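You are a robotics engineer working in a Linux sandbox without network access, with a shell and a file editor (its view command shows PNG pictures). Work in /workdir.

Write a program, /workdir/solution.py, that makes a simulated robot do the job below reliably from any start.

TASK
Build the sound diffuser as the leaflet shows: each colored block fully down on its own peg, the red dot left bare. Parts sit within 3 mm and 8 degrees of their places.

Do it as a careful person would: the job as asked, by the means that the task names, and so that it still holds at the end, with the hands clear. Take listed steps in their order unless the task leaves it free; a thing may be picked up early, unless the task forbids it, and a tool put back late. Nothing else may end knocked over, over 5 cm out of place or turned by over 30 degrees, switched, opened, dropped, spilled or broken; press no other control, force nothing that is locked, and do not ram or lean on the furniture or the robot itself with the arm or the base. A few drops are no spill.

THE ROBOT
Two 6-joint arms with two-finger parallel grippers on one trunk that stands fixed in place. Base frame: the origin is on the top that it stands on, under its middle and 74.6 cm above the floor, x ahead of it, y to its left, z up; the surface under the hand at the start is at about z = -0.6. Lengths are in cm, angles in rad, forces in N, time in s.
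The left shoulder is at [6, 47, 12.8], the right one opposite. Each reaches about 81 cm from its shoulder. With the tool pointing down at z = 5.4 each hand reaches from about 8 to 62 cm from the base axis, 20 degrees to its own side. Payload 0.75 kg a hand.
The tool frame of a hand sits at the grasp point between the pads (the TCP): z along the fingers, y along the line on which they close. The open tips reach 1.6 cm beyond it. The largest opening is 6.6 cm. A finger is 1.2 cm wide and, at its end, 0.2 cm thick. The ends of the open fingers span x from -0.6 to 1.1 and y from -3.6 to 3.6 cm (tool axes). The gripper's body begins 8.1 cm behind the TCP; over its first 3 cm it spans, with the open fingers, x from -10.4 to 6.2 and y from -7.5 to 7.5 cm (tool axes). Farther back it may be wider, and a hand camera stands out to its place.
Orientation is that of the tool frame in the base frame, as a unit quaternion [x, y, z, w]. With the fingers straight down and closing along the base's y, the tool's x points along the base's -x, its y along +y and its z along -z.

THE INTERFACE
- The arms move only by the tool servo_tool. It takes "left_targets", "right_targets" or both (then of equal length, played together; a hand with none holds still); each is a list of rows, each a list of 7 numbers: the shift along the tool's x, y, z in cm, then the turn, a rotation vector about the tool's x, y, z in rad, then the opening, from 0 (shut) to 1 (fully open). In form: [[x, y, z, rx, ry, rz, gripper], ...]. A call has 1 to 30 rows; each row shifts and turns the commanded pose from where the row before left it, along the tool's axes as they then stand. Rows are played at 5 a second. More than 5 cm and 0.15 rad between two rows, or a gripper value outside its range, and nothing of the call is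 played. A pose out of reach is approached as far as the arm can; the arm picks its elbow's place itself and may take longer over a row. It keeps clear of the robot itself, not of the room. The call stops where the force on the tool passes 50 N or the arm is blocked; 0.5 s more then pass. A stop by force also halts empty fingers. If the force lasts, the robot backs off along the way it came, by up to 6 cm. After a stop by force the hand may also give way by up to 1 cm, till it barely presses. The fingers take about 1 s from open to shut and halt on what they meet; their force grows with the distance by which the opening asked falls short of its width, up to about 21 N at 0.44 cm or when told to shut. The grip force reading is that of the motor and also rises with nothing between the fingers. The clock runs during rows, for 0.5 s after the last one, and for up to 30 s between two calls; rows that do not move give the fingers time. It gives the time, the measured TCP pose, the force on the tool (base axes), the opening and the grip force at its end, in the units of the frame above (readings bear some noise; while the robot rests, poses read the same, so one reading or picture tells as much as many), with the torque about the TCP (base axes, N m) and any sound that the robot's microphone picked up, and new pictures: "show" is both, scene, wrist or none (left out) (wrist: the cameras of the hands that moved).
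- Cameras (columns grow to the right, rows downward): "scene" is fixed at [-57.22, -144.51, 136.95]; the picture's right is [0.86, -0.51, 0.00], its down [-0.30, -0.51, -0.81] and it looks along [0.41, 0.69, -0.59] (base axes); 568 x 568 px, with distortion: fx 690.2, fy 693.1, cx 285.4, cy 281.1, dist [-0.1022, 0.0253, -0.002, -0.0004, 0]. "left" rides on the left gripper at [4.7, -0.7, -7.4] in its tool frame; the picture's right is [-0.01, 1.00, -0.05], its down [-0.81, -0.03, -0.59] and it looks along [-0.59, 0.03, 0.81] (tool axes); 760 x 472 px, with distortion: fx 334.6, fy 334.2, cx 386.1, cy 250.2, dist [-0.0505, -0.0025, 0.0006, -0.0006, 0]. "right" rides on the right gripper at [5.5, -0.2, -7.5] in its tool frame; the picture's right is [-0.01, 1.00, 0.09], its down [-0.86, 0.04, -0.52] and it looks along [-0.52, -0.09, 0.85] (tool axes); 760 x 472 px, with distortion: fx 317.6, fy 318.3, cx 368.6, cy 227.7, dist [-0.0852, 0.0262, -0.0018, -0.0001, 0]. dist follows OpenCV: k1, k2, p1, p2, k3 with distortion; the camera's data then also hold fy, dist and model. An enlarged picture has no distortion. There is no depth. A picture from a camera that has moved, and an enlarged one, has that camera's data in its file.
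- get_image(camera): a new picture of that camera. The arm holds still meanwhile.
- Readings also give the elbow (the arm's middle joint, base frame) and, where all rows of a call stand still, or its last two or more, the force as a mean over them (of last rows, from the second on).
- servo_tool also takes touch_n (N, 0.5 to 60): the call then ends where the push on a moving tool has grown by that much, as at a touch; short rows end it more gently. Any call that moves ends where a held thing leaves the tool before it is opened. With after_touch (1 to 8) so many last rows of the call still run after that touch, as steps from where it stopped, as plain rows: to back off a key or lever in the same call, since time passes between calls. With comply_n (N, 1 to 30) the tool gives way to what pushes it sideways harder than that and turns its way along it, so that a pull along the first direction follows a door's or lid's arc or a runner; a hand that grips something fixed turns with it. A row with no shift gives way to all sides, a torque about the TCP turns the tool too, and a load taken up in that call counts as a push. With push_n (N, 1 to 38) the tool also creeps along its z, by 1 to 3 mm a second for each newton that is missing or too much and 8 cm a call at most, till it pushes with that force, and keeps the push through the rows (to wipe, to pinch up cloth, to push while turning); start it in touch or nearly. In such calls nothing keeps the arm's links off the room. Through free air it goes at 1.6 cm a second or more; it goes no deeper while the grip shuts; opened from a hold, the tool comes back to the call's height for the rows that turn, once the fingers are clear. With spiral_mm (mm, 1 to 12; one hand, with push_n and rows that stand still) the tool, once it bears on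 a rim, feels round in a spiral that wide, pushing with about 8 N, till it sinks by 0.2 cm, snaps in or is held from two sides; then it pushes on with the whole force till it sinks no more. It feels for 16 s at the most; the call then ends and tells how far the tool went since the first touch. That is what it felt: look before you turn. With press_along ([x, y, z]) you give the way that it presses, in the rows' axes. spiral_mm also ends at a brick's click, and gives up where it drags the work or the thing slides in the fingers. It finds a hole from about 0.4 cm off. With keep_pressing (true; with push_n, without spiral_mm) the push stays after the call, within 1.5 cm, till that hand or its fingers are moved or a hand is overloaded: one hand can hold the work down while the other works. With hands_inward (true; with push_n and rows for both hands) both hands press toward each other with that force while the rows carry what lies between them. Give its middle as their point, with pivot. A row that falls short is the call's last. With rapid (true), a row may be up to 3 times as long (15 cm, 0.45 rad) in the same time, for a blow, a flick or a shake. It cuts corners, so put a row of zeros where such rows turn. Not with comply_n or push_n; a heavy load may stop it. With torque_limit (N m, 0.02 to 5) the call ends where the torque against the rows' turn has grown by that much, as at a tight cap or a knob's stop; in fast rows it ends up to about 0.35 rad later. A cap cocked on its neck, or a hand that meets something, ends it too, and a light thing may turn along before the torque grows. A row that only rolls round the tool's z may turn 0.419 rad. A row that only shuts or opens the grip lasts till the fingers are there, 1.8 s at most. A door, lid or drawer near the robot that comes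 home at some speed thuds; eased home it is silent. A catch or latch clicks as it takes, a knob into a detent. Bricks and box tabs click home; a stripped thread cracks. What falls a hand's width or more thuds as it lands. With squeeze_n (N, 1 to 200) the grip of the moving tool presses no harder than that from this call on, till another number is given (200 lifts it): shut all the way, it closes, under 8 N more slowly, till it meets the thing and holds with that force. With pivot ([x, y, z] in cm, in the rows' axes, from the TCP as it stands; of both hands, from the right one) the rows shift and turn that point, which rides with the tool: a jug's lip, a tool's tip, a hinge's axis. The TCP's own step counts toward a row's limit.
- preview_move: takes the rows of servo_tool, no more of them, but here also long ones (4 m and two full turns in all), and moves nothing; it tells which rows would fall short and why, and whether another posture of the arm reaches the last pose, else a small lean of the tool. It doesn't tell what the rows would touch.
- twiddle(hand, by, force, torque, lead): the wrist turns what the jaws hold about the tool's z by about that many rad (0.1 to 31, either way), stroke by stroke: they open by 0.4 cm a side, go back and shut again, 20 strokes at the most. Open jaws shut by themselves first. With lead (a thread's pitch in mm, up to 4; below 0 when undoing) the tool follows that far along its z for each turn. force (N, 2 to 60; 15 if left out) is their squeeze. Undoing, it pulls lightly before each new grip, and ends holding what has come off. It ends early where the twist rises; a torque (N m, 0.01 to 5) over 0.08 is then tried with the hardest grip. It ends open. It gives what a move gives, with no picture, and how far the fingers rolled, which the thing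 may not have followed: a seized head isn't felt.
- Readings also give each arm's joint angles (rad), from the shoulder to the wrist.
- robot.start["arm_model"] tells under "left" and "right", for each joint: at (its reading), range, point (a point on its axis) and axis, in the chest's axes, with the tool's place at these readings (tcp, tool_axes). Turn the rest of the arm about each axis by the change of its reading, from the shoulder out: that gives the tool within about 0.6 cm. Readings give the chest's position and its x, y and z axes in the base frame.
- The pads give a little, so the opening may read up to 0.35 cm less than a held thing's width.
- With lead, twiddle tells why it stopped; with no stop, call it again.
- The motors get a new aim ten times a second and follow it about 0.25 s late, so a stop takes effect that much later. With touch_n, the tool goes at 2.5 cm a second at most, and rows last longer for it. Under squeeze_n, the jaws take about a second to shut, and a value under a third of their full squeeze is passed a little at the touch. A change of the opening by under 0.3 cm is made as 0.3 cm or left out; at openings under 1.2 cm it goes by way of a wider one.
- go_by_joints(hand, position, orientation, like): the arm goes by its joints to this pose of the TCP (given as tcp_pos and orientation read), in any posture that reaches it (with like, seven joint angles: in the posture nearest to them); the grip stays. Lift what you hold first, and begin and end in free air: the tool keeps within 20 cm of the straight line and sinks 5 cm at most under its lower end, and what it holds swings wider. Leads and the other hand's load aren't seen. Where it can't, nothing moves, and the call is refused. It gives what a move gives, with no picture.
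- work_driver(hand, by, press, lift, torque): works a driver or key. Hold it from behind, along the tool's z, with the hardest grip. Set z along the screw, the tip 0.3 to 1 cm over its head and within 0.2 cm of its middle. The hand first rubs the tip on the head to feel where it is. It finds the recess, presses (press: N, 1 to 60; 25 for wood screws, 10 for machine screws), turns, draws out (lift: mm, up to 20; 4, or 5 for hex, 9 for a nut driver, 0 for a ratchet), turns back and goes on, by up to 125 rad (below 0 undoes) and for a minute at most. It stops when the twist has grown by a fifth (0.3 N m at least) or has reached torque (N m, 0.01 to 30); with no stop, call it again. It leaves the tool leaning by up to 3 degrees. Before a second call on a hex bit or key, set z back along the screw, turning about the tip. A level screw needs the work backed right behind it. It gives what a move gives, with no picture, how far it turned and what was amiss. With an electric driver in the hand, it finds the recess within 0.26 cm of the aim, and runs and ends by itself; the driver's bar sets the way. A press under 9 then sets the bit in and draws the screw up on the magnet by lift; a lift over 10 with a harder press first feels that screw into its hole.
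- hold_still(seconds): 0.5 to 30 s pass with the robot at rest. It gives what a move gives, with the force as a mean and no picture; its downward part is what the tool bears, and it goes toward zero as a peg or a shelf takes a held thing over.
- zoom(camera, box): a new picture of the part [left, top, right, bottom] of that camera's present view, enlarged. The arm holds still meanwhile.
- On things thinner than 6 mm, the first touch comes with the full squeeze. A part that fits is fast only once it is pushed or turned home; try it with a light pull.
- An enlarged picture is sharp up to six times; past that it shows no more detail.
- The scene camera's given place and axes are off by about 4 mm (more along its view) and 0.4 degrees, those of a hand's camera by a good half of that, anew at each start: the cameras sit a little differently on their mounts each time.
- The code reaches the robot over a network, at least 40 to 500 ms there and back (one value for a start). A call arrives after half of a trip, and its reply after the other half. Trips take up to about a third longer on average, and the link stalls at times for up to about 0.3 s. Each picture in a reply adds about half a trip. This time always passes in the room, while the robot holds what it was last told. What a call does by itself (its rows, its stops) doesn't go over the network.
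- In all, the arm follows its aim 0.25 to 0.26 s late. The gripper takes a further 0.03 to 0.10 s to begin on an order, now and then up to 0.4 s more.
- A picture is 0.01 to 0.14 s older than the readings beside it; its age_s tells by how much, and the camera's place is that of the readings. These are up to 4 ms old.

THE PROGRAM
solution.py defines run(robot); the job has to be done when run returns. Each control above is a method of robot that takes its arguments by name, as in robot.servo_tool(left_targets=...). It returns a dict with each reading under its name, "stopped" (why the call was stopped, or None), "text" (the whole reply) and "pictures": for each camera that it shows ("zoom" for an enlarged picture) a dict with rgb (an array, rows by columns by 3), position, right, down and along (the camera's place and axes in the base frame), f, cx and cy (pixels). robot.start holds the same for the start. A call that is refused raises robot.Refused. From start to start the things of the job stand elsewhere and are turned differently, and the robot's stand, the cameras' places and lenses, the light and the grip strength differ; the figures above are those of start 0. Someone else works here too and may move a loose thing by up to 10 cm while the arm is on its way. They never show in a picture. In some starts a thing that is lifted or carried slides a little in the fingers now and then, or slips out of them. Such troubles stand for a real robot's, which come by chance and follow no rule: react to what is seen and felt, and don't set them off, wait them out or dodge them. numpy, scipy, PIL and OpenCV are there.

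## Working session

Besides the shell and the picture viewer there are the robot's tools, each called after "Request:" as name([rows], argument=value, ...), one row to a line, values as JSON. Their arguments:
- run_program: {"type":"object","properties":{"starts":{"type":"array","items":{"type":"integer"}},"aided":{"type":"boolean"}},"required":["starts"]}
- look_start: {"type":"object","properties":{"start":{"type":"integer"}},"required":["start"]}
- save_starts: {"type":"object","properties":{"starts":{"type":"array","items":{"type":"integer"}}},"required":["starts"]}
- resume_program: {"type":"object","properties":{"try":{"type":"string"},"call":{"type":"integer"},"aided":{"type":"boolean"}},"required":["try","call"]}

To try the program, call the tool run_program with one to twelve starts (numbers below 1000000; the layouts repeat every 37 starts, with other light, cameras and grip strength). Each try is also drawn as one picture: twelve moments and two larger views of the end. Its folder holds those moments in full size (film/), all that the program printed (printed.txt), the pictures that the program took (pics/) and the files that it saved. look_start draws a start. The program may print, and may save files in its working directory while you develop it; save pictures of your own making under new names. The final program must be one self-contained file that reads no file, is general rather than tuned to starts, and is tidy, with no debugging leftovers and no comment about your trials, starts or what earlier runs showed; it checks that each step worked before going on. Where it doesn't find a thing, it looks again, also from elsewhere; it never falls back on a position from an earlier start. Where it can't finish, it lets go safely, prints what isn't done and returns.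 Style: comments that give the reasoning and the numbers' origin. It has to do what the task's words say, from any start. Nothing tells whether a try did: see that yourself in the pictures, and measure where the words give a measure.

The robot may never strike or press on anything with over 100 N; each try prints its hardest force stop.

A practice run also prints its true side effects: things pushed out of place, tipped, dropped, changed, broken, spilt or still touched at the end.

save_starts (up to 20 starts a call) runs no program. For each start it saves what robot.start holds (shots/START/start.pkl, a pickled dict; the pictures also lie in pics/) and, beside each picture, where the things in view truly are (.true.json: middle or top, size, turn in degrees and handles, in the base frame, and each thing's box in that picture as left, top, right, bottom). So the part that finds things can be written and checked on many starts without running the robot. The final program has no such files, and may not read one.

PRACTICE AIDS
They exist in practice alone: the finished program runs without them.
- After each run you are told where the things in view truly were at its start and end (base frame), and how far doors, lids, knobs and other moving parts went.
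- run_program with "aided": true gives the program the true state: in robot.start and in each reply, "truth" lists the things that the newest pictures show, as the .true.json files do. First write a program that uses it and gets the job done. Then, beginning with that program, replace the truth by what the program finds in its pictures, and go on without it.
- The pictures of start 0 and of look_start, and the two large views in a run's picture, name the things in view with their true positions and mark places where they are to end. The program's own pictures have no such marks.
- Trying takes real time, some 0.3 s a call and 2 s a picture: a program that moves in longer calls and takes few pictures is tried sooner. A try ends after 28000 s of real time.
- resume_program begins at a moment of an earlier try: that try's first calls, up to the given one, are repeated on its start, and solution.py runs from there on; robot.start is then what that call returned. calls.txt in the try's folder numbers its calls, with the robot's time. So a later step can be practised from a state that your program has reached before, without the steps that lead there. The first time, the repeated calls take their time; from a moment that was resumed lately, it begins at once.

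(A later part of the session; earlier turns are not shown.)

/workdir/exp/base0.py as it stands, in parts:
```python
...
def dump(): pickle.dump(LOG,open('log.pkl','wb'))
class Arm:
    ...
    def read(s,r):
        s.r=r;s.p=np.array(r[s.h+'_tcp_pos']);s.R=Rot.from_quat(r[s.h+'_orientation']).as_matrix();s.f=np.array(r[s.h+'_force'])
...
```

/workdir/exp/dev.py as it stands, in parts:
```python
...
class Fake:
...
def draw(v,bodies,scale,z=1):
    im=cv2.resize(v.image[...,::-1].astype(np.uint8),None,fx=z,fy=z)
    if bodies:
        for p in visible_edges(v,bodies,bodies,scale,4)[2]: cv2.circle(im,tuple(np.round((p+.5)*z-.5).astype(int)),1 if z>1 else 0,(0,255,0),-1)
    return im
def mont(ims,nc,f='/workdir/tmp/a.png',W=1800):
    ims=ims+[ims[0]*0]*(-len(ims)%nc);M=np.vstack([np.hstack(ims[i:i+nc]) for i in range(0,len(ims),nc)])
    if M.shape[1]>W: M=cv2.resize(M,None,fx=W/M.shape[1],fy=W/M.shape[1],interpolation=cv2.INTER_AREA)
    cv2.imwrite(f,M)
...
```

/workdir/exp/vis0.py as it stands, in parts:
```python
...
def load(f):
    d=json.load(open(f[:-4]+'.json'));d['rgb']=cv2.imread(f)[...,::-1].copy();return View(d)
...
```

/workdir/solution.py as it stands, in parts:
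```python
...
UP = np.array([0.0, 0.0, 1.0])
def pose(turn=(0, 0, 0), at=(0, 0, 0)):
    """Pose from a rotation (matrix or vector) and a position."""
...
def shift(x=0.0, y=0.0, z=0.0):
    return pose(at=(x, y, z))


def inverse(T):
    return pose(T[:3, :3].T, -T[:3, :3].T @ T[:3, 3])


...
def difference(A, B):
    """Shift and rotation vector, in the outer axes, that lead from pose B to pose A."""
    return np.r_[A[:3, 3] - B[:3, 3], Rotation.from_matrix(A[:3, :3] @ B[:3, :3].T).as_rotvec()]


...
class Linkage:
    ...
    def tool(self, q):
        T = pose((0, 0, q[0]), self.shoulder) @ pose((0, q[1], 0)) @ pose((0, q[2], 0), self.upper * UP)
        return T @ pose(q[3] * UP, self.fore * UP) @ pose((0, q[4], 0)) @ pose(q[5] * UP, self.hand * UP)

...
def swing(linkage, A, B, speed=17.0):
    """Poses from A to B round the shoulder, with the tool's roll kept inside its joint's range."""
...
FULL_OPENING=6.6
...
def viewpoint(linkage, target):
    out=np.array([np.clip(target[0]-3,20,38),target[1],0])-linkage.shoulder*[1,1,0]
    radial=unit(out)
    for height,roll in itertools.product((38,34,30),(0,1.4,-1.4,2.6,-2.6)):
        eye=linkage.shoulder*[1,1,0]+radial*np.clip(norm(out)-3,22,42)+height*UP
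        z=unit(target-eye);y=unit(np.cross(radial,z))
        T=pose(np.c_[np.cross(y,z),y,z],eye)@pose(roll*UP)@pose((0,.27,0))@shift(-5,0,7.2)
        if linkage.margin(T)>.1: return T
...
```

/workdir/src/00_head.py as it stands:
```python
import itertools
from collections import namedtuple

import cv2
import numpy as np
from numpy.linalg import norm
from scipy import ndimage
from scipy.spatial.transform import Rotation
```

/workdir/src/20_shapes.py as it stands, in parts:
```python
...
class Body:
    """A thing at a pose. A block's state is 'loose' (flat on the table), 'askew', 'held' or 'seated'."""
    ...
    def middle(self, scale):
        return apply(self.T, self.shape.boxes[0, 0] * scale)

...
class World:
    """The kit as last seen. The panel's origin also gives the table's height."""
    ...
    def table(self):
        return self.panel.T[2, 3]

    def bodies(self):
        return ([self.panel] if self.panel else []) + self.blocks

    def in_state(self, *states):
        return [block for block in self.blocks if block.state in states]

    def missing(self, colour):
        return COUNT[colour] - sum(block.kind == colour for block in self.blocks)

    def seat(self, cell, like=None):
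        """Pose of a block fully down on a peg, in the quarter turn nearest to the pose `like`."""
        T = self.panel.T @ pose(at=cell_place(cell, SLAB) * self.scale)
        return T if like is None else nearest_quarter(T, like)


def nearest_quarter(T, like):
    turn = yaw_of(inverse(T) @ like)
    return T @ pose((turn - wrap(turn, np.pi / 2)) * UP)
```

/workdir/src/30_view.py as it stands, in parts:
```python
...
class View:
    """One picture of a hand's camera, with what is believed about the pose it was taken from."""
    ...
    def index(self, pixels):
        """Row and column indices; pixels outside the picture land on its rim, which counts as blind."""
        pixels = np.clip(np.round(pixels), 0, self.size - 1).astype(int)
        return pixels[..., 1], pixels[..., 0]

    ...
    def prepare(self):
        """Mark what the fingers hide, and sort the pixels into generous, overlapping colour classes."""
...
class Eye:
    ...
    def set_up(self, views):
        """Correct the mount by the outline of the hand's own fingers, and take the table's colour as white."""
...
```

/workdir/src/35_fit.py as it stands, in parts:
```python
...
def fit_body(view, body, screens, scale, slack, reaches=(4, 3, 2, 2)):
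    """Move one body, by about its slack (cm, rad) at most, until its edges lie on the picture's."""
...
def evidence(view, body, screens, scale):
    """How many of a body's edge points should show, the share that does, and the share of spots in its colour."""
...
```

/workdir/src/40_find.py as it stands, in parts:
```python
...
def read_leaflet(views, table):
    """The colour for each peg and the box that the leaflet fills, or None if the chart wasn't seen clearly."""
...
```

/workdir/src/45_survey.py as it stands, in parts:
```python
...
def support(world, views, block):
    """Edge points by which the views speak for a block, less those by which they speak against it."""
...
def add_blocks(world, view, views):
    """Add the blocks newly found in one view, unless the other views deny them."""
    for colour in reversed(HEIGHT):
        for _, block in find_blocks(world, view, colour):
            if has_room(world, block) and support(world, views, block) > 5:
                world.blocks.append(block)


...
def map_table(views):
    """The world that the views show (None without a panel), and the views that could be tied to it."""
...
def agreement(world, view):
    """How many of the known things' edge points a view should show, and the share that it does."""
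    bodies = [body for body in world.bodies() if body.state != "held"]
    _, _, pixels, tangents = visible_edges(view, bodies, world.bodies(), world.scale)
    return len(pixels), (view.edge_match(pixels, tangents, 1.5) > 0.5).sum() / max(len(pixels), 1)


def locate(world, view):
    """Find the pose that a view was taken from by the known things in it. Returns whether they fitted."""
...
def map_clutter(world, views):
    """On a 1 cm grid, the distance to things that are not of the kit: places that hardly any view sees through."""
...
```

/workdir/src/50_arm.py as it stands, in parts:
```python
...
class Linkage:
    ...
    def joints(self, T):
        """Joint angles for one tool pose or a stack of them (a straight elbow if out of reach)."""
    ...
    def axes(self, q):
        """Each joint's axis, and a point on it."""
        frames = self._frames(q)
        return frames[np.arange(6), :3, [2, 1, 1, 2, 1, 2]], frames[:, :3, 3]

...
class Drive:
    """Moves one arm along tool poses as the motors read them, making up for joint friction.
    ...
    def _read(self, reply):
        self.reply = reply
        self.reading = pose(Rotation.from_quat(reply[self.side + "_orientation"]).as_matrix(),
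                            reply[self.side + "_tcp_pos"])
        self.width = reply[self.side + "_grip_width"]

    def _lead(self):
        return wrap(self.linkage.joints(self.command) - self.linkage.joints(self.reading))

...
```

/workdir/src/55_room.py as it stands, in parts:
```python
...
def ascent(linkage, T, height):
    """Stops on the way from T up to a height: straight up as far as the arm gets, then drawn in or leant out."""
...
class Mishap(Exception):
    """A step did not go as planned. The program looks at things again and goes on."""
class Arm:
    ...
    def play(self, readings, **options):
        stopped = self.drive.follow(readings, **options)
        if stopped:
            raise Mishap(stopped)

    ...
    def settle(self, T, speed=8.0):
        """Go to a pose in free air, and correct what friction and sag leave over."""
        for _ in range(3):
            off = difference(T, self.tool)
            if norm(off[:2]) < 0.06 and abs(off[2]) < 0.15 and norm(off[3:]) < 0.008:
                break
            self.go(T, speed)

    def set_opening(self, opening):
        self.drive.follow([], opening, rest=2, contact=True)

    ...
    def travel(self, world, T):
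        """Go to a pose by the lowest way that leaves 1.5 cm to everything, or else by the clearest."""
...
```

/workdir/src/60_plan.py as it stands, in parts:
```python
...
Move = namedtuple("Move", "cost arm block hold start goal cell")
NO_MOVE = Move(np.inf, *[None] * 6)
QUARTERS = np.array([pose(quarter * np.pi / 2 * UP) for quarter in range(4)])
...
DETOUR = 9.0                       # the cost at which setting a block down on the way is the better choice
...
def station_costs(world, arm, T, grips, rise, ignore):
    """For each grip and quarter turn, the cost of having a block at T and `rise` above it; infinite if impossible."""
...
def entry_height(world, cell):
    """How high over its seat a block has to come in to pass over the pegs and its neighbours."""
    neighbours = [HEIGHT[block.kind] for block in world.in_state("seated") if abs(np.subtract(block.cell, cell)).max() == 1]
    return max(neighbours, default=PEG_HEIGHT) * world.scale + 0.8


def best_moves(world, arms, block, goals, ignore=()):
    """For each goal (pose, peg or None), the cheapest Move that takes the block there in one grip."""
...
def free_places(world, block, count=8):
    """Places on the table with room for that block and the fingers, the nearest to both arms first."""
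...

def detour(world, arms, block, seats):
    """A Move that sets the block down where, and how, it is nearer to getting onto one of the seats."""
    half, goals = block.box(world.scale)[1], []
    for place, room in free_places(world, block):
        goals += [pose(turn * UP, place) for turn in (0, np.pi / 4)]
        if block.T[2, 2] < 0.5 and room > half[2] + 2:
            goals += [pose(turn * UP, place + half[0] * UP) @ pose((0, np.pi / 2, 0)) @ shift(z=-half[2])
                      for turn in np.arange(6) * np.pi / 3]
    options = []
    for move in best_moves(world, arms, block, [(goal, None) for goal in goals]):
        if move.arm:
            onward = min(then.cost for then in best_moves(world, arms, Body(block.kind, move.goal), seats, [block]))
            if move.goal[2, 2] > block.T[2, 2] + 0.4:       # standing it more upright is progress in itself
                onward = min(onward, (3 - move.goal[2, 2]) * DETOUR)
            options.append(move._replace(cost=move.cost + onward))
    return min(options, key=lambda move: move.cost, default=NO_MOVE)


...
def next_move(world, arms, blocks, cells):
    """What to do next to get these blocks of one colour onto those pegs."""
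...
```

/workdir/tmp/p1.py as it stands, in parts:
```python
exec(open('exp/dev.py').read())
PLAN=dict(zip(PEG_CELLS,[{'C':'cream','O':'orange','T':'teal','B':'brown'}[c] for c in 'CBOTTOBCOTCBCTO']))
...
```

```bash
cd /workdir && cat >> src/60_plan.py <<'E'


def onward_move(world, arm, cells):
    """Where to take the block that an arm already holds: onto one of the pegs, or else back to the table."""
    for goals in ([(world.seat(cell), cell) for cell in cells], [(goal, None) for goal in resting_poses(world, arm.load, True)]):
        moves = []
        for goal, cell in goals:
            rise = entry_height(world, cell) + 1 if cell else 4.5
            costs = station_costs(world, arm, goal, arm.hold[None], rise, [arm.load])[0] + DETOUR * (goal[2, 2] < 0.5)
            moves.append(Move(costs.min(), arm, arm.load, arm.hold, arm.load.T, goal @ QUARTERS[costs.argmin()], cell))
        move = min(moves, key=lambda move: move.cost, default=NO_MOVE)
        if move.cost < np.inf:
            return move
    return NO_MOVE
E
python3 - <<'E'
p='src/60_plan.py';s=open(p).read()
a=s.index('def detour');b=s.index('        if move.arm:\n            onward')
s=s[:a]+'''def resting_poses(world, block, or_lying):
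    """Poses in which the block can be set down on the table."""
    half, poses = block.box(world.scale)[1], []
    for place, room in free_places(world, block):
        poses += [pose(turn * UP, place) for turn in (0, np.pi / 4)]
        if or_lying and room > half[2] + 2:
            poses += [pose(turn * UP, place + half[0] * UP) @ pose((0, np.pi / 2, 0)) @ shift(z=-half[2])
                      for turn in np.arange(6) * np.pi / 3]
    return poses


def detour(world, arms, block, seats):
    """A Move that sets the block down where, and how, it is nearer to getting onto one of the seats."""
    options = []
    for move in best_moves(world, arms, block, [(goal, None) for goal in resting_poses(world, block, block.T[2, 2] < 0.5)]):
'''+s[b:]
open(p,'w').write(s)
E
cat > src/70_job.py <<'E'
# ---------------------------------------------------------------- the job

# Points of the table that each hand looks at in turn. The views overlap and cover all that the arms reach.
SURVEY = ([(54, 38), (36, 40), (14, 38), (6, 16), (18, 22), (20, 6), (32, 18), (38, 8), (50, 20)],
          [(60, -16), (46, -18), (30, -20), (10, -20), (10, -4), (30, -4), (46, -4), (62, 0)])


class GiveUp(Exception):
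    """The job cannot be carried further."""


class Job:
    def __init__(self, robot):
        self.arms = [Arm(robot, side) for side in ("left", "right")]
        self.world, self.plan = None, {}
        self.focus = np.zeros(3)       # where the work was last going on

    # ---- looking

    def survey(self):
        """Map the table and read the leaflet, looking again from other places if either fails."""
        for arm in self.arms:
            arm.go(shift(z=max(arm.rest[2, 3] - arm.tool[2, 3], 0)) @ arm.tool)
            arm.play(swing(arm.linkage, arm.drive.reading, arm.rest))
        views = []
        for aside in ((0, 0), (5, -4), (-4, 5)):
            for arm, targets in zip(self.arms, SURVEY):
                own = []
                for target in targets:
                    arm.play(swing(arm.linkage, arm.drive.reading, arm.viewpoint(np.add(target, aside))))
                    own.append(arm.eye.view())
                arm.play(swing(arm.linkage, arm.drive.reading, arm.rest))
                if arm.eye.white is None:
                    arm.eye.set_up(own)
                for view in own:
                    view.prepare()
                views += own
            world, placed = map_table(views)
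            leaflet = world and read_leaflet(placed, world.table)
            if leaflet:
                self.world, self.plan, world.fixtures = world, leaflet[0], [leaflet[1]] + POST
                world.clutter = map_clutter(world, placed)
                return
        raise GiveUp("the leaflet's chart could not be read" if world else "the panel was not found")

    def look(self, arm):
        """Take a picture, and fit to it the block in the hand, the hand's pose and the things around."""
        view = arm.eye.view()
        view.prepare()
        if arm.load:
            arm.hold = fit_hold(view, arm.load.kind, arm.hold, self.world.scale)
            arm.load.T = view.tool @ arm.hold
        locate(self.world, view)
        if arm.load:
            arm.load.T = view.tool @ arm.hold
        return view

    def confirm(self, view, body):
        if denied(self.world, view, body):
            raise Mishap(f"the {body.kind} part is not where it was")

    def take_stock(self):
        """Find out anew where things are: round the last place of work and, while any is missing, farther off."""
        world, views = self.world, []
        near = [self.focus[:2] + aside for aside in ((-5, -5), (5, 5), (6, -8), (-6, 8))]
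        far = sorted(SURVEY[0] + SURVEY[1], key=lambda target: norm(target - self.focus[:2]))
        for target in near + far:
            arm = min(self.arms, key=lambda arm: (arm.load is not None, norm(arm.linkage.shoulder[:2] - target)))
            self.use(arm)
            arm.set_opening(FULL_OPENING)
            arm.travel(world, arm.viewpoint(target))
            views.append(self.look(arm))
            if len(views) > 1 and revise(world, views):
                return

    # ---- handling

    def use(self, arm):
        for other in self.arms:
            if other is not arm and norm(difference(other.rest, other.tool)[:3]) > 3:
                other.travel(self.world, other.rest)

    def check_grip(self, arm):
        """The jaws shut further once a block has slipped out. Where it went, only pictures can tell."""
        if abs(arm.drive.width - BLOCK * self.world.scale) > 0.7:
            self.world.blocks.remove(arm.load)
            self.focus, arm.load = arm.tool[:3, 3], None
            raise Mishap("the block is not in the fingers")

    def take(self, move):
        arm, block, world = move.arm, move.block, self.world
        self.focus = block.middle(world.scale)

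        def grasp(rise=0.0):
            return shift(z=rise) @ nearest_quarter(block.T, move.start) @ inverse(move.hold)

        self.use(arm)
        arm.set_opening(BLOCK * world.scale + FINGER_GAP)
        # Things may have been moved: look from above the tallest of them, and again from just over the block.
        arm.travel(world, ascent(arm.linkage, grasp(7), world.table + 15)[0])
        self.confirm(self.look(arm), block)
        arm.settle(grasp(3.5))
        self.confirm(self.look(arm), block)
        arm.settle(grasp(3.5))
        arm.settle(grasp())
        arm.set_opening(0)
        arm.load, arm.hold, block.state = block, inverse(arm.tool) @ nearest_quarter(block.T, move.start), "held"
        self.check_grip(arm)
        arm.go(shift(z=1.2) @ arm.tool)
        self.check_grip(arm)
        self.look(arm)

    def line_up(self, arm, goal, rise):
        """Bring the held block to that height over the goal, by pictures that show both."""
        for _ in range(4):
            arm.settle(shift(z=rise) @ goal() @ inverse(arm.hold), speed=5.0)
            self.check_grip(arm)
            self.confirm(self.look(arm), self.world.panel)
            off = difference(shift(z=rise) @ goal(), arm.load.T)
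            # The peg's chamfer takes up about 2 mm; half of that is left for the way down.
            if norm(off[:2]) < 0.1 and abs(off[2]) < 0.3 and norm(off[3:]) < 0.025:
                break

    def put(self, move):
        arm, block, world = move.arm, move.block, self.world

        def goal():
            return world.seat(move.cell, move.goal) if move.cell else move.goal

        rise = entry_height(world, move.cell) if move.cell else 1.0
        arm.travel(world, shift(z=rise + 1) @ goal() @ inverse(arm.hold))
        self.focus = goal()[:3, 3]
        self.check_grip(arm)
        self.line_up(arm, goal, rise)
        if rise > 2.5:
            self.line_up(arm, goal, PEG_HEIGHT * world.scale + 0.5)
        arm.go(shift(z=-0.3) @ goal() @ inverse(arm.hold), speed=2.5, contact=True)
        self.look(arm)
        off = difference(block.T, goal())
        arm.set_opening(BLOCK * world.scale + FINGER_GAP - 0.4)
        arm.load, block.T, block.cell, block.state = None, goal(), move.cell, "seated" if move.cell else "loose"
        arm.go(shift(z=3.5) @ arm.tool, contact=True)
        self.confirm(self.look(arm), block)

    # ---- the whole

    def open_cells(self, colour):
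        filled = [block.cell for block in self.world.in_state("seated")]
        return [cell for cell in PEG_CELLS if self.plan[cell] == colour and cell not in filled]

    def step(self):
        """Move one block. Returns False when none is left to move."""
        world = self.world
        colour = next((colour for colour in HEIGHT if self.open_cells(colour)), None)
        if colour is None:
            return False
        holder = next((arm for arm in self.arms if arm.load), None)
        if holder:
            move = onward_move(world, holder, self.open_cells(colour) if holder.load.kind == colour else [])
        else:
            blocks = [block for block in world.in_state("loose", "askew") if block.kind == colour]
            move = next_move(world, self.arms, blocks, self.open_cells(colour)) if blocks else NO_MOVE
        if not move.arm:
            raise GiveUp(f"no {colour} block can be got to its peg")
        if not holder:
            self.take(move)
        self.put(move)
        return True

    def build(self):
        self.survey()
        troubled = any(self.world.missing(colour) for colour in COUNT)
        for _ in range(4):
            try:
                if troubled:
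                    self.take_stock()
                while self.step():
                    pass
                return
            except Mishap as mishap:
                print("Looking again:", mishap)
                troubled = True


def run(robot):
    job = Job(robot)
    try:
        job.build()
    except GiveUp as reason:
        print("Not finished:", reason)
    job.use(None)
E
cat > src/47_track.py <<'E'
# ---------------------------------------------------------------- keeping track

def fit_hold(view, kind, hold, scale):
    """The pose, in tool axes, of the block in the fingers. It can slide and swing only in the plane of their pads."""
    tool, view.tool = view.tool, np.eye(4)
    body = Body(kind, hold)
    fit_body(view, body, [], scale, (0.2, 0.1, 0.2, 0.015, 0.04, 0.03), (6, 4, 3, 2))
    view.tool = tool
    return body.T


def denied(world, view, body):
    """Whether the view shows enough of the body's place to tell that it isn't there."""
    count, share, coloured = evidence(view, body, world.bodies(), world.scale)
    return count >= 20 and (share < 0.35 or coloured < 0.4)


def revise(world, views):
    """Bring the world into line with fresh views. Returns whether all of the kit is accounted for."""
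    world.blocks = [block for block in world.blocks if block.state in ("held", "seated") or support(world, views, block) > -3]
    for view in views:
        add_blocks(world, view, views)
    return not any(world.missing(colour) for colour in COUNT)
E
cat > src/90_debug.py <<'E'
# ---------------------------------------------------------------- DEBUG LAYER (never in the final file)
import pickle, time, os
np.set_printoptions(precision=2, suppress=True, linewidth=170)
_LOG = open('trace.txt', 'w'); _N = [0]; _K = np.r_[1, 1, 1, 57.3, 57.3, 57.3]; _REC = []
def log(*a): print(*a, file=_LOG, flush=True)
def _wrap(owner, name, after, before=None):
    f = getattr(owner, name)
    def g(*a, **k):
        b = before(*a, **k) if before else None
        try: r = f(*a, **k)
        except Mishap as e: log('  !!', name, e); raise
        if after: after(r, b, *a, **k)
        return r
    setattr(owner, name, g)
_vi = View.__init__
def _vinit(s, picture, *a):
    _vi(s, picture, *a); s.n = _N[0]; _N[0] += 1
    s.meta = {k: v for k, v in picture.items() if k != 'rgb'}
    cv2.imwrite('v%03d.jpg' % s.n, np.asarray(picture['rgb'])[..., ::-1], [cv2.IMWRITE_JPEG_QUALITY, 97, cv2.IMWRITE_JPEG_SAMPLING_FACTOR, cv2.IMWRITE_JPEG_SAMPLING_FACTOR_444])
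    _REC.append(dict(meta=s.meta, reading=s.reading, opening=s.opening, side=s.eye.drive.side))
View.__init__ = _vinit
def _state(w): return [(b.kind, b.T, b.state, b.cell) for b in w.bodies()]
def _blook(job, arm): return arm.hold, arm.tool, _state(job.world), (arm.eye.state, arm.eye.covariance, arm.eye.offsets, arm.eye.posture)
def _alook(v, b, job, arm):
    w = job.world; t = min(w.blocks, key=lambda c: norm((c.middle(w.scale) - v.tool[:3, 3])[:2]))
    ev = lambda c: '%s %d/%.2f/%.2f' % (c.kind[0], *evidence(v, c, w.bodies(), w.scale))
    s = '  v%d t%.0f agr %d/%.2f %s %s d%s' % (v.n, arm.drive.reply['time'], *agreement(w, v), ev(w.panel), ev(t), difference(v.tool, b[1])[:3])
    if arm.load:
        s += ' dh%s' % (difference(arm.hold, b[0]) * _K)
        m = getattr(job, 'mv', None)
        if m and m.cell:
            off = difference(arm.load.T, w.seat(m.cell, m.goal)) * _K
            if norm(off[:2]) < 3: s += ' off%s' % off
    log(' '.join(s.split()))
    _REC[v.n].update(tool=v.tool, hold0=b[0], hold=arm.hold, before=b[2], eye=b[3], after=_state(w), mount=arm.eye.mount, white=arm.eye.white, scale=w.scale)
_wrap(Job, 'look', _alook, _blook)
def _bmove(job, m):
    job.mv = m
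    log('MOVE', m.arm.drive.side, m.block.kind, m.block.state, m.start[:3, 3].round(1), '->', m.cell, m.goal[:3, 3].round(1), 'lean %.0f cost %.1f w %.2f' % (np.degrees(np.arctan2(m.hold[0, 2], -m.hold[2, 2])), m.cost, m.arm.drive.width))
_wrap(Job, 'take', None, _bmove)
def _bput(job, m):
    if m is not getattr(job, 'mv', None): _bmove(job, m)
_wrap(Job, 'put', None, _bput)
def _aw(r, b, job, *a):
    w = job.world
    log('WORLD s %.3f' % w.scale, *['%s%s%s' % (c.kind[0], c.state[0], c.middle(w.scale).round(1)) for c in w.bodies() if c.state != 'seated'], 'missing', [w.missing(c) for c in COUNT])
    pickle.dump((w.fixtures, w.clutter.astype(np.float16)), open('room.pkl', 'wb'))
_wrap(Job, 'survey', _aw); _wrap(Job, 'take_stock', _aw, lambda job, *a: log('STOCK', job.focus))
_run = run
def run(robot):
    t = time.time()
    try: _run(robot)
    finally:
        pickle.dump((_REC, {k: v for k, v in robot.start.items() if k != 'pictures'}, {c: {k: v for k, v in p.items() if k != 'rgb'} for c, p in robot.start['pictures'].items()}), open('rec.pkl', 'wb'))
        print('views', _N[0], 'real %.0f cpu %.0f' % (time.time() - t, time.process_time()))
E
cat > build.sh <<'E'
#!/bin/bash
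# build.sh [debug]
cd /workdir; python3 - "$1" <<'P'
import glob,sys
fs=sorted(glob.glob('src/[0-8]*.py'))+(['src/90_debug.py'] if sys.argv[1]=='debug' else [])
open('solution.py','w').write('\n\n\n'.join(open(f).read().strip('\n') for f in fs)+'\n')
P
python3 -c "compile(open('/workdir/solution.py').read(),'s','exec')" && wc -l solution.py
E
chmod +x build.sh; ./build.sh debug
```

```text
1674 solution.py
```

Request:
run_program(starts=[4])

```text
start 4: the program ran to its end; ended at 898 s after 474 calls; force stops 0; side effects: block teal is still touched; picture: runs/009_start4/film.png
truly, at the start (base frame, cm): diffuser panel middle [36.0, 7.6, 0.9], turned -80.0 degrees; cream block middle [13.7, 10.7, 1.0], turned -139.0 degrees; cream block middle [30.9, -21.1, 1.0], turned 170.0 degrees; cream block middle [23.5, -7.7, 1.0], turned -61.0 degrees; cream block middle [16.8, 26.2, 1.0], turned -8.0 degrees; orange block middle [43.1, 31.6, 2.2], turned -37.0 degrees; orange block middle [36.8, -24.4, 2.2], turned 79.0 degrees; orange block middle [32.7, -10.9, 2.2], turned -84.0 degrees; orange block middle [17.8, 33.1, 2.2], turned 153.0 degrees; teal block middle [41.1, -9.1, 3.5], turned -122.0 degrees; teal block middle [38.4, -16.9, 3.5], turned -84.0 degrees; teal block middle [27.7, 23.1, 3.5], turned -87.0 degrees; teal block middle [36.5, 31.6, 3.5], turned -108.0 degrees; brown block middle [36.9, 22.2, 4.7], turned -94.0 degrees; brown block middle [56.7, -22.9, 4.7], turned 14.0 degrees; brown block middle [45.9, -20.2, 4.7], turned -132.0 degrees
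truly, at the end (base frame, cm): diffuser panel middle [36.2, 7.6, 0.9], turned -80.0 degrees; cream block middle [38.8, 5.9, 3.9], turned -170.0 degrees; cream block middle [28.8, 12.9, 3.8], turned -80.0 degrees; cream block middle [35.3, 0.9, 3.9], turned 10.0 degrees; cream block middle [42.3, 10.8, 3.7], turned -80.0 degrees; orange block middle [43.8, 2.3, 5.2], turned 100.0 degrees; orange block middle [30.2, 4.4, 4.3], turned -171.0 degrees; orange block middle [33.9, 9.4, 4.8], turned 10.0 degrees; orange block middle [37.4, 14.1, 5.0], turned -81.0 degrees; teal block middle [31.0, 51.6, 23.2], turned 90.0 degrees; teal block middle [39.6, 1.7, 6.4], turned 10.0 degrees; teal block middle [41.6, 15.1, 6.3], turned 100.0 degrees; teal block middle [34.6, 5.2, 6.3], turned -170.0 degrees; brown block middle [36.9, 22.2, 4.7], turned -94.0 degrees; brown block middle [56.7, -22.9, 4.7], turned 14.0 degrees; brown block middle [45.9, -20.2, 4.7], turned -132.0 degrees
Looking again: the cream part is not where it was
Looking again: the cream part is not where it was
Looking again: the orange part is not where it was
Looking again: the arm fell short
views 126 real 690 cpu 64
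```

```bash
cd /workdir; cut -c1-190 runs/009_start4/trace.txt | sed -n '2,36p'; tail -12 runs/009_start4/trace.txt | cut -c1-190
```

```text
MOVE right cream loose [23.3 -7.8 -1.1] -> (3, 1) [34.9  0.9  1.1] lean 10 cost 0.6 w 6.59
v17 t107 agr 382/0.95 p 83/0.98/nan c 34/0.85/1.00 d[-0.07 0.1 0.02]
v18 t113 agr 316/0.91 p 34/0.94/nan c 61/0.98/1.00 d[ 0.01 0.03 -0.05]
v19 t122 agr 160/0.94 p 10/0.90/nan c 60/0.97/1.00 d[-0.03 0.03 -0. ] dh[ 0.05 0.05 -0.11 0.29 -0.19 0.08]
v20 t148 agr 405/0.90 p 225/0.93/0.93 c 59/0.95/1.00 d[ 0.01 0.03 -0.08] dh[-0.01 -0.01 0.02 -0.28 -0.04 -0.34] off[-0.1 0.02 1.79 -0.26 -0.44 0.23]
v21 t152 agr 408/0.90 p 229/0.93/0.93 c 59/0.93/1.00 d[-0.04 0. -0.01] dh[-0. 0.01 -0. -0.14 -0.08 -0. ] off[ 0. -0.13 1.89 -0.32 -0.1 -0.11]
v22 t154 agr 404/0.91 p 225/0.92/0.93 c 59/0.88/1.00 d[-0.03 -0. 0.01] dh[-0. 0. 0. -0.02 0.03 0.02] off[-0.03 0.03 1.91 0.03 -0.24 0.03]
v23 t156 agr 397/0.91 p 234/0.91/1.00 c 60/0.97/1.00 d[-0.01 0. 0.02] dh[-0.02 0. -0.02 0.03 -0.57 -0.02] off[ 0.09 0.12 0.98 0.5 -0.51 -0.14]
v24 t160 agr 528/0.85 p 227/0.89/1.00 c 61/0.56/1.00 d[ 0.02 -0. -0.01]
MOVE left cream loose [13.5 10.7 -1.1] -> (2, 2) [38.4  5.9  1. ] lean 0 cost 0.7 w 6.59
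v25 t182 agr 363/0.90 p 136/0.76/1.00 c 50/0.64/1.00 d[-0. -0.06 0.04]
v26 t186 agr 271/0.65 p 67/0.82/1.00 c 83/0.00/1.00 d[-0.03 -0.08 -0.02]
  !! take the cream part is not where it was
STOCK [13.51 10.71  0.7 ]
v27 t198 agr 130/0.68 p 0/0.00/nan c 32/0.00/1.00 d[ 0. 0. -0.04]
v28 t205 agr 597/0.82 p 136/0.79/1.00 c 29/0.00/1.00 d[ 0.02 0.07 -0.01]
v29 t212 agr 302/0.87 p 78/0.92/1.00 c 8/0.50/0.25 d[-0.01 -0. 0.02]
WORLD s 1.004 pl[35.9  7.7 -0. ] cl[16.6 26.2  0.7] cl[ 30.9 -21.1   0.7] ol[ 32.6 -11.    2. ] ol[ 36.8 -24.5   2. ] ol[17.4 33.1  2. ] ol[42.9 31.8  2. ] tl[41.  -9.   3.2] tl[ 38.3 -16.9 
MOVE left cream loose [19.  16.3 -1.1] -> (2, 2) [38.4  5.9  1. ] lean 0 cost 0.7 w 6.59
v30 t218 agr 365/0.74 p 194/0.93/1.00 c 50/0.72/1.00 d[ 0.03 0.03 -0.03]
v31 t221 agr 300/0.90 p 172/0.93/1.00 c 83/0.94/1.00 d[ 0.03 -0. -0.04]
v32 t233 agr 158/0.94 p 133/0.96/nan c 89/0.75/1.00 d[0. 0. 0.04] dh[-0.04 -0. -0.09 0.24 -0.59 -0.34]
v33 t242 agr 365/0.85 p 232/0.89/0.91 c 89/0.78/1.00 d[ 0.07 -0.01 -0.08] dh[ 0. 0.01 -0.01 -0.12 -0.06 -0.02] off[0.07 0.06 3.95 0.06 0.39 0.09]
v34 t244 agr 360/0.89 p 220/0.91/0.83 c 89/0.78/1.00 d[-0. -0. 0.01] dh[-0. 0. 0.01 -0.11 0.03 0.08] off[-0.03 -0.02 4.37 -0.18 -0.01 -0. ]
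v35 t248 agr 369/0.89 p 269/0.90/1.00 c 89/0.74/1.00 d[-0.03 -0.01 -0.02] dh[ 0. 0.01 -0.02 -0.06 0.02 -0.1 ] off[ 0.02 -0.05 1.56 -0.01 -0. 0.12]
v36 t251 agr 370/0.79 p 279/0.87/1.00 c 88/0.67/1.00 d[ 0.01 0.03 -0.01] dh[-0.03 -0.01 -0. 0.07 -0.69 0.16] off[ 0.13 -0.1 0.94 -0.75 0.33 -0.17]
v37 t254 agr 527/0.73 p 299/0.87/1.00 c 84/0.31/0.94 d[-0.01 0.02 -0.03]
  !! put the cream part is not where it was
STOCK [38.42  5.93  1.05]
v38 t266 agr 463/0.84 p 188/0.87/1.00 c 30/0.47/0.95 d[-0. 0.06 -0.01]
v39 t272 agr 530/0.87 p 200/0.89/0.97 c 29/0.38/1.00 d[-0.06 0.03 -0.05]
WORLD s 1.004 pl[35.9  7.6 -0. ] cl[16.6 26.2  0.7] cl[ 30.9 -21.1   0.7] ol[ 32.6 -11.    2. ] ol[ 36.8 -24.5   2. ] ol[17.4 33.1  2. ] ol[42.9 31.8  2. ] tl[41.  -9.   3.2] tl[ 38.3 -16.9 
MOVE right cream loose [ 30.9 -21.1  -1.1] -> (0, 0) [28.3 12.8  1. ] lean 30 cost 1.4 w 4.90
v40 t288 agr 531/0.81 p 143/0.90/0.89 c 24/1.00/1.00 d[-0.02 -0. -0.01]
v41 t294 agr 381/0.95 p 24/0.96/nan c 44/1.00/1.00 d[ 0.03 0.05 -0. ]
v116 t832 agr 453/0.73 p 54/0.93/0.86 t 84/0.96/1.00 d[0.02 0.02 0.03] dh[-0.01 -0.01 0.03 0.02 0.08 0.04] off[ 0.02 0.07 9.32 0.07 -0.06 -0.32]
v117 t838 agr 452/0.62 p 69/0.62/0.67 t 85/0.98/1.00 d[ 0.01 0.01 -0.04] dh[ 0.01 -0.01 0. 0.1 0.06 0.03] off[-0.01 0.26 1.63 0.71 -0.06 -0.07]
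v118 t842 agr 444/0.63 p 61/0.70/0.67 t 84/0.98/1.00 d[0.02 0.03 0.01] dh[-0. 0.01 0. -0.07 0.01 -0.03] off[-0.04 0.01 1.62 -0.07 0.33 -0.03]
v119 t844 agr 431/0.61 p 59/0.83/0.67 t 84/0.95/1.00 d[0.02 0. 0.02] dh[-0.02 -0.01 -0.01 0.06 -0.21 0.04] off[-0.01 -0.04 0.72 -0.34 -0.09 -0.17]
v120 t848 agr 569/0.63 p 82/0.74/0.75 t 81/0.60/1.00 d[ 0.02 0.01 -0.01]
MOVE left teal loose [41.  -9.  -1.1] -> (1, 0) [29.4  8.7  1.1] lean 30 cost 1.4 w 4.92
v121 t854 agr 309/0.74 p 70/0.91/1.00 t 44/1.00/1.00 d[-0.02 -0. -0.03]
v122 t859 agr 294/0.76 p 81/0.70/1.00 t 59/1.00/1.00 d[ 0. 0.03 -0.05]
v123 t871 agr 156/0.75 p 81/0.95/1.00 t 63/1.00/1.00 d[ 0.03 -0.01 0.09] dh[-0.03 0.08 -0.01 0.27 -0.19 -0.09]
v124 t882 agr 430/0.58 p 41/0.56/0.50 t 63/0.98/1.00 d[-0.01 0.04 -0.22] dh[ 0.04 0.01 0.01 -0.03 0.26 0.02] off[-0.16 0.22 9.05 0.4 -0.02 -0.12]
v125 t886 agr 431/0.67 p 40/0.55/0.50 t 63/0.81/1.00 d[-0.01 0.02 -0.1 ] dh[ 0.01 0. 0.01 -0.02 0.05 -0.01] off[-0.03 -0.06 9.21 -0.3 0.14 0.06]
  !! put the arm fell short
```

```bash
cd /workdir && awk 'NR>78 && NR<90' runs/009_start4/calls.txt | cut -c1-100; grep -n -E " 84[2-6]" runs/009_start4/calls.txt | cut -c1-100; tail -8 runs/009_start4/calls.txt | cut -c1-150; du -sh runs/009_start4; df -h /workdir | tail -1
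cat src/00_head.py src/10_geometry.py src/20_shapes.py src/50_arm.py > solution.py; cat >> solution.py <<'E'
np.set_printoptions(precision=2,suppress=True,linewidth=170)
def run(robot):
    h=min(('left','right'),key=lambda h:robot.start[h+'_tcp_pos'][2]);d=Drive(robot,h);T0=d.reading;K=np.r_[1,1,1,57,57,57]
    print(d.linkage.joints(T0))
    for F in (5,10,15,20,25,30,36):
        r=robot.servo_tool(**{h+'_targets':[[0]*7]*6},push_n=F,press_along=(-d.reading[2,:3]).tolist());d._read(r)
        print(F,r['time'],difference(d.reading,T0)*K,r[h+'_force'],r['stopped'])
    print(r['text'][:300])
E
```

```text
79 181.7 s servo_tool
80 181.8 s get_image
81 184.4 s servo_tool
82 185.8 s servo_tool
83 185.8 s get_image
84 187.4 s servo_tool
85 194.0 s servo_tool
86 198.4 s servo_tool
87 198.5 s get_image
88 199.8 s servo_tool
89 204.6 s servo_tool
442:442 844.3 s servo_tool
443:443 844.3 s get_image
444:444 846.4 s servo_tool
467 881.7 s get_image
468 883.6 s servo_tool
469 885.0 s servo_tool
470 886.3 s servo_tool
471 886.4 s get_image
472 889.7 s servo_tool
473 896.3 s servo_tool
474 898.3 s servo_tool
82M	runs/009_start4
/dev/vda        252G  2.5G   79G   3% /
```

```bash
cd /workdir && grep -E " 15[4-9]\." runs/009_start4/calls.txt; cat >> exp/dev.py <<'E'
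def load_run(run):
    R,S,P=pickle.load(open(f'/workdir/runs/{run}/rec.pkl','rb'));S=dict(S,pictures=P);r=Fake(S)
    return R,{h:Arm(r,h) for h in('left','right')}
def load_view(run,n,when='after',cache={}):
    if run not in cache: cache[run]=load_run(run)
    R,A=cache[run];r=R[n];a=A[r['side']];e=a.eye;k=r if 'mount' in r else [x for x in R if 'mount' in x and x['side']==r['side']][0]
    e.mount,e.white=k['mount'],k['white'];e.state,e.covariance,e.offsets,e.posture=k['eye']
    v=View(dict(r['meta'],rgb=cv2.imread(f'/workdir/runs/{run}/v{n:03d}.jpg')[...,::-1]),r['reading'],r['opening'],e);v.prepare();v.rec=r;v.arm=a
    if when=='after' and 'tool' in r: v.tool=r['tool']
    w=World();w.scale=k['scale'];B=[]
    for kind,T,state,cell in k[when]: b=Body(kind,T,state);b.cell=cell;B.append(b)
    w.panel,w.blocks=B[0],B[1:];w.fixtures,w.clutter=pickle.load(open(f'/workdir/runs/{run}/room.pkl','rb'));w.clutter=w.clutter.astype(float)
    return w,v
E
cat > tmp/show.py <<'E'
exec(open('exp/dev.py').read())
ims=[]
for n in sys.argv[2:]:
    w,v=load_view(sys.argv[1],int(n.rstrip('r')));im=draw(v,[] if n[-1]=='r' else w.bodies(),w.scale);cv2.putText(im,n,(5,20),0,.7,(0,255,255),2);ims.append(im)
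mont(ims,min(2,len(ims)) if len(ims)<5 else 3,W=1900)
E
python3 tmp/show.py 009_start4 22 24 119 125
```

```text
70 156.3 s servo_tool
71 156.4 s get_image
72 157.8 s servo_tool
73 159.6 s servo_tool
74 159.7 s get_image
```

View /workdir/tmp/a.png

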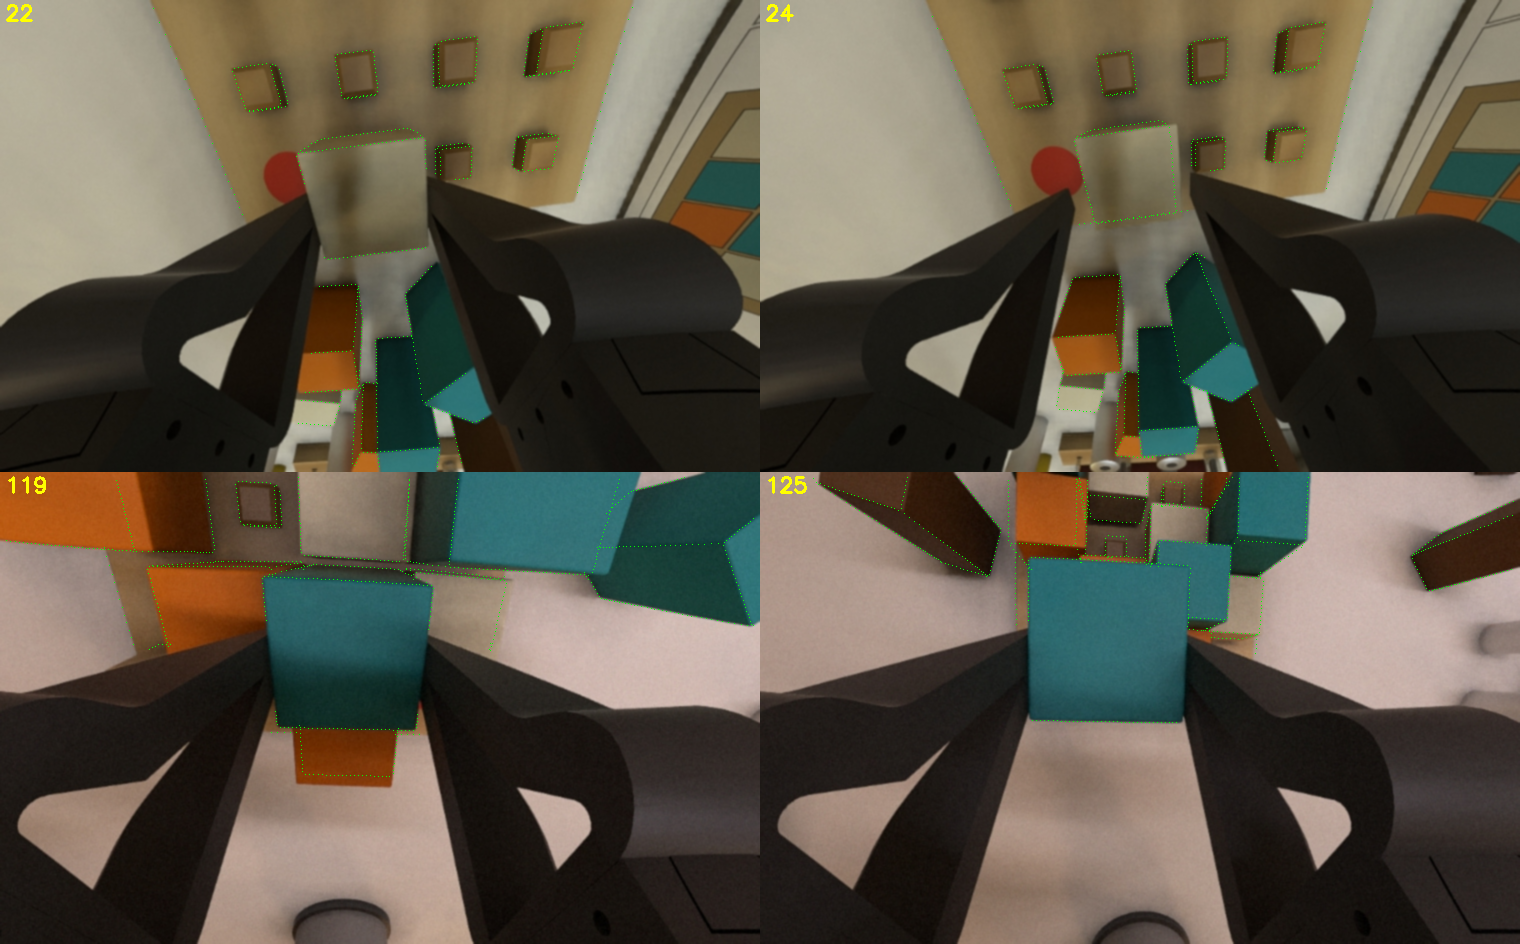

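Request:
resume_program(try="009_start4", call=70)

```text
start 4: the program ran to its end; ended at 169 s after 7 calls; force stops 0; side effects: block cream is still touched; picture: runs/010_start4/film.png
truly, at the start (base frame, cm): diffuser panel middle [36.0, 7.6, 0.9], turned -80.0 degrees; cream block middle [13.7, 10.7, 1.0], turned -139.0 degrees; cream block middle [30.9, -21.1, 1.0], turned 170.0 degrees; cream block middle [23.5, -7.7, 1.0], turned -61.0 degrees; cream block middle [16.8, 26.2, 1.0], turned -8.0 degrees; orange block middle [43.1, 31.6, 2.2], turned -37.0 degrees; orange block middle [36.8, -24.4, 2.2], turned 79.0 degrees; orange block middle [32.7, -10.9, 2.2], turned -84.0 degrees; orange block middle [17.8, 33.1, 2.2], turned 153.0 degrees; teal block middle [41.1, -9.1, 3.5], turned -122.0 degrees; teal block middle [38.4, -16.9, 3.5], turned -84.0 degrees; teal block middle [27.7, 23.1, 3.5], turned -87.0 degrees; teal block middle [36.5, 31.6, 3.5], turned -108.0 degrees; brown block middle [36.9, 22.2, 4.7], turned -94.0 degrees; brown block middle [56.7, -22.9, 4.7], turned 14.0 degrees; brown block middle [45.9, -20.2, 4.7], turned -132.0 degrees
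truly, at the end (base frame, cm): diffuser panel middle [36.5, 8.4, 0.9], turned -79.0 degrees; cream block middle [13.7, 10.7, 1.0], turned -139.0 degrees; cream block middle [30.9, -21.1, 1.0], turned 170.0 degrees; cream block middle [35.7, 1.7, 3.1], turned 10.0 degrees; cream block middle [16.8, 26.2, 1.0], turned -8.0 degrees; orange block middle [43.1, 31.6, 2.2], turned -37.0 degrees; orange block middle [36.8, -24.4, 2.2], turned 79.0 degrees; orange block middle [32.7, -10.9, 2.2], turned -84.0 degrees; orange block middle [17.8, 33.1, 2.2], turned 153.0 degrees; teal block middle [41.1, -9.1, 3.5], turned -122.0 degrees; teal block middle [38.4, -16.9, 3.5], turned -84.0 degrees; teal block middle [27.7, 23.1, 3.5], turned -87.0 degrees; teal block middle [36.5, 31.6, 3.5], turned -108.0 degrees; brown block middle [36.9, 22.2, 4.7], turned -94.0 degrees; brown block middle [56.7, -22.9, 4.7], turned 14.0 degrees; brown block middle [45.9, -20.2, 4.7], turned -132.0 degrees
[0.96 0.87 0.96 0.16 1.16 2.36]
5 158.1 [-0.01 -0.01 -0.01 -0.08  0.07  0.09] [3.4, 3.0, 13.9] None
10 159.8 [-0.01 -0.01 -0.01 -0.08  0.07  0.09] [2.7, 4.3, 13.3] None
15 161.6 [ 0.07  0.11 -0.06  0.51 -0.31  0.21] [1.0, 1.8, 18.0] None
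20 163.4 [ 0.15  0.23 -0.68  0.76 -0.37  0.12] [-1.1, -2.2, 19.1] None
25 165.2 [ 0.25  0.38 -1.01  1.6  -0.79 -0.01] [0.6, -1.7, 27.1] None
30 166.9 [ 0.37  0.48 -1.04  2.18 -1.   -0.04] [0.6, -2.7, 34.8] None
36 168.7 [ 0.5   0.69 -1.05  2.94 -1.35 -0.08] [-0.4, -3.7, 41.4] None
time: 168.7
left_tcp_pos: [29.85, 51.75, 27.92]
left_orientation: [0.0, 1.0, -0.009, 0.002]
left_force: [8.3, -0.2, 5.9]
left_mean force: [8.1, 1.06, 5.87]
left_wrist_torque: [0.06, 0.12, 0.01]
left_grip_width: 6.59
left_finger_force: 0.0
left_joint angles: [-0.211, -0.368, 0.0, 1.773, 0.017, 1.738,
```

```bash
cd /workdir && cat src/00_head.py src/10_geometry.py src/20_shapes.py src/50_arm.py > solution.py; cat >> solution.py <<'E'
np.set_printoptions(precision=2,suppress=True,linewidth=170)
def run(robot):
    h=min(('left','right'),key=lambda h:robot.start[h+'_tcp_pos'][2]);d=Drive(robot,h);T0=d.reading;K=np.r_[1,1,1,57,57,57]
    d.command=shift(z=-1.3)@d.reading;d.grip=0.;lk=d.linkage;L=[];Q=[];c0=lk.joints(d.command);rng=np.random.default_rng(0)
    S=np.array([43,265,227,78,37,10.4])*200
    for i,F in enumerate((0,2,4,6,8,10,12,14,16,18,20)+(12,)*12):
        a,o=lk.axes(lk.joints(d.reading));J=np.cross(a,d.reading[:3,3]-o)
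        cmd=lk.tool(c0-F*J[:,2]/S+(i>10)*rng.uniform(-1,1,6)*np.r_[.008,.01,.01,.02,.02,.03]);st=difference(cmd,d.command)
        row=[*(st.reshape(2,3)@d.command[:3,:3]).ravel().tolist(),0];d.command=cmd
        r=robot.servo_tool(**{h+'_targets':[row,[0]*7,[0]*7]});d._read(r)
        a,o=lk.axes(lk.joints(d.reading));J=np.cross(a,d.reading[:3,3]-o)
        L.append(d._lead());Q.append(-(J@r[h+'_force']/100+a@r[h+'_wrist_torque']))
        if i<11: print(F,difference(d.reading,T0)*K,r[h+'_force'])
    L,Q=np.array(L),np.array(Q)
    print([(round(np.polyfit(L[:,j],Q[:,j],1)[0]),np.corrcoef(L[:,j],Q[:,j])[0,1].round(2).item()) for j in range(6)])
E
```

```text
(no output)
```

Request:
resume_program(try="009_start4", call=70)

```text
start 4: the program ran to its end; ended at 183 s after 23 calls; force stops 0; side effects: block cream is still touched; picture: runs/011_start4/film.png
truly, at the start (base frame, cm): diffuser panel middle [36.0, 7.6, 0.9], turned -80.0 degrees; cream block middle [13.7, 10.7, 1.0], turned -139.0 degrees; cream block middle [30.9, -21.1, 1.0], turned 170.0 degrees; cream block middle [23.5, -7.7, 1.0], turned -61.0 degrees; cream block middle [16.8, 26.2, 1.0], turned -8.0 degrees; orange block middle [43.1, 31.6, 2.2], turned -37.0 degrees; orange block middle [36.8, -24.4, 2.2], turned 79.0 degrees; orange block middle [32.7, -10.9, 2.2], turned -84.0 degrees; orange block middle [17.8, 33.1, 2.2], turned 153.0 degrees; teal block middle [41.1, -9.1, 3.5], turned -122.0 degrees; teal block middle [38.4, -16.9, 3.5], turned -84.0 degrees; teal block middle [27.7, 23.1, 3.5], turned -87.0 degrees; teal block middle [36.5, 31.6, 3.5], turned -108.0 degrees; brown block middle [36.9, 22.2, 4.7], turned -94.0 degrees; brown block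 middle [56.7, -22.9, 4.7], turned 14.0 degrees; brown block middle [45.9, -20.2, 4.7], turned -132.0 degrees
truly, at the end (base frame, cm): diffuser panel middle [36.0, 7.4, 0.9], turned -80.0 degrees; cream block middle [13.7, 10.7, 1.0], turned -139.0 degrees; cream block middle [30.9, -21.1, 1.0], turned 170.0 degrees; cream block middle [35.0, 0.7, 3.1], turned 11.0 degrees; cream block middle [16.8, 26.2, 1.0], turned -8.0 degrees; orange block middle [43.1, 31.6, 2.2], turned -37.0 degrees; orange block middle [36.8, -24.4, 2.2], turned 79.0 degrees; orange block middle [32.7, -10.9, 2.2], turned -84.0 degrees; orange block middle [17.8, 33.1, 2.2], turned 153.0 degrees; teal block middle [41.1, -9.1, 3.5], turned -122.0 degrees; teal block middle [38.4, -16.9, 3.5], turned -84.0 degrees; teal block middle [27.7, 23.1, 3.5], turned -87.0 degrees; teal block middle [36.5, 31.6, 3.5], turned -108.0 degrees; brown block middle [36.9, 22.2, 4.7], turned -94.0 degrees; brown block middle [56.7, -22.9, 4.7], turned 14.0 degrees; brown block middle [45.9, -20.2, 4.7], turned -132.0 degrees
0 [-0.01  0.    0.   -0.08  0.07  0.09] [3.7, 3.3, 15.3]
2 [-0.01  0.   -0.02  0.17 -0.15 -0.02] [2.8, 5.9, 15.5]
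4 [ 0.   -0.02 -0.03  0.4   0.11 -0.07] [-7.7, -9.7, 11.9]
6 [-0.01 -0.02 -0.03  0.4   0.11 -0.07] [-3.5, -5.2, 14.1]
8 [-0.01 -0.03 -0.05  0.4   0.11 -0.07] [2.7, 5.2, 17.9]
10 [-0.05 -0.09 -0.41 -0.11  0.41 -0.12] [2.9, 3.2, 15.2]
12 [-0.03 -0.07 -0.45 -0.02  0.34 -0.13] [2.4, 5.2, 16.0]
14 [-0.03 -0.07 -0.46 -0.02  0.34 -0.13] [-4.4, -7.5, 13.4]
16 [-0.03 -0.07 -0.48 -0.02  0.34 -0.13] [-3.3, -6.1, 14.4]
18 [-0.05 -0.09 -0.57  0.06  0.26 -0.14] [4.5, 6.2, 16.9]
20 [-0.03 -0.09 -0.67 -0.02  0.34 -0.13] [-1.0, -1.2, 15.5]
[(50, 0.43), (207, 0.56), (199, 0.39), (33, 0.63), (12, 0.07), (8, 0.86)]
```

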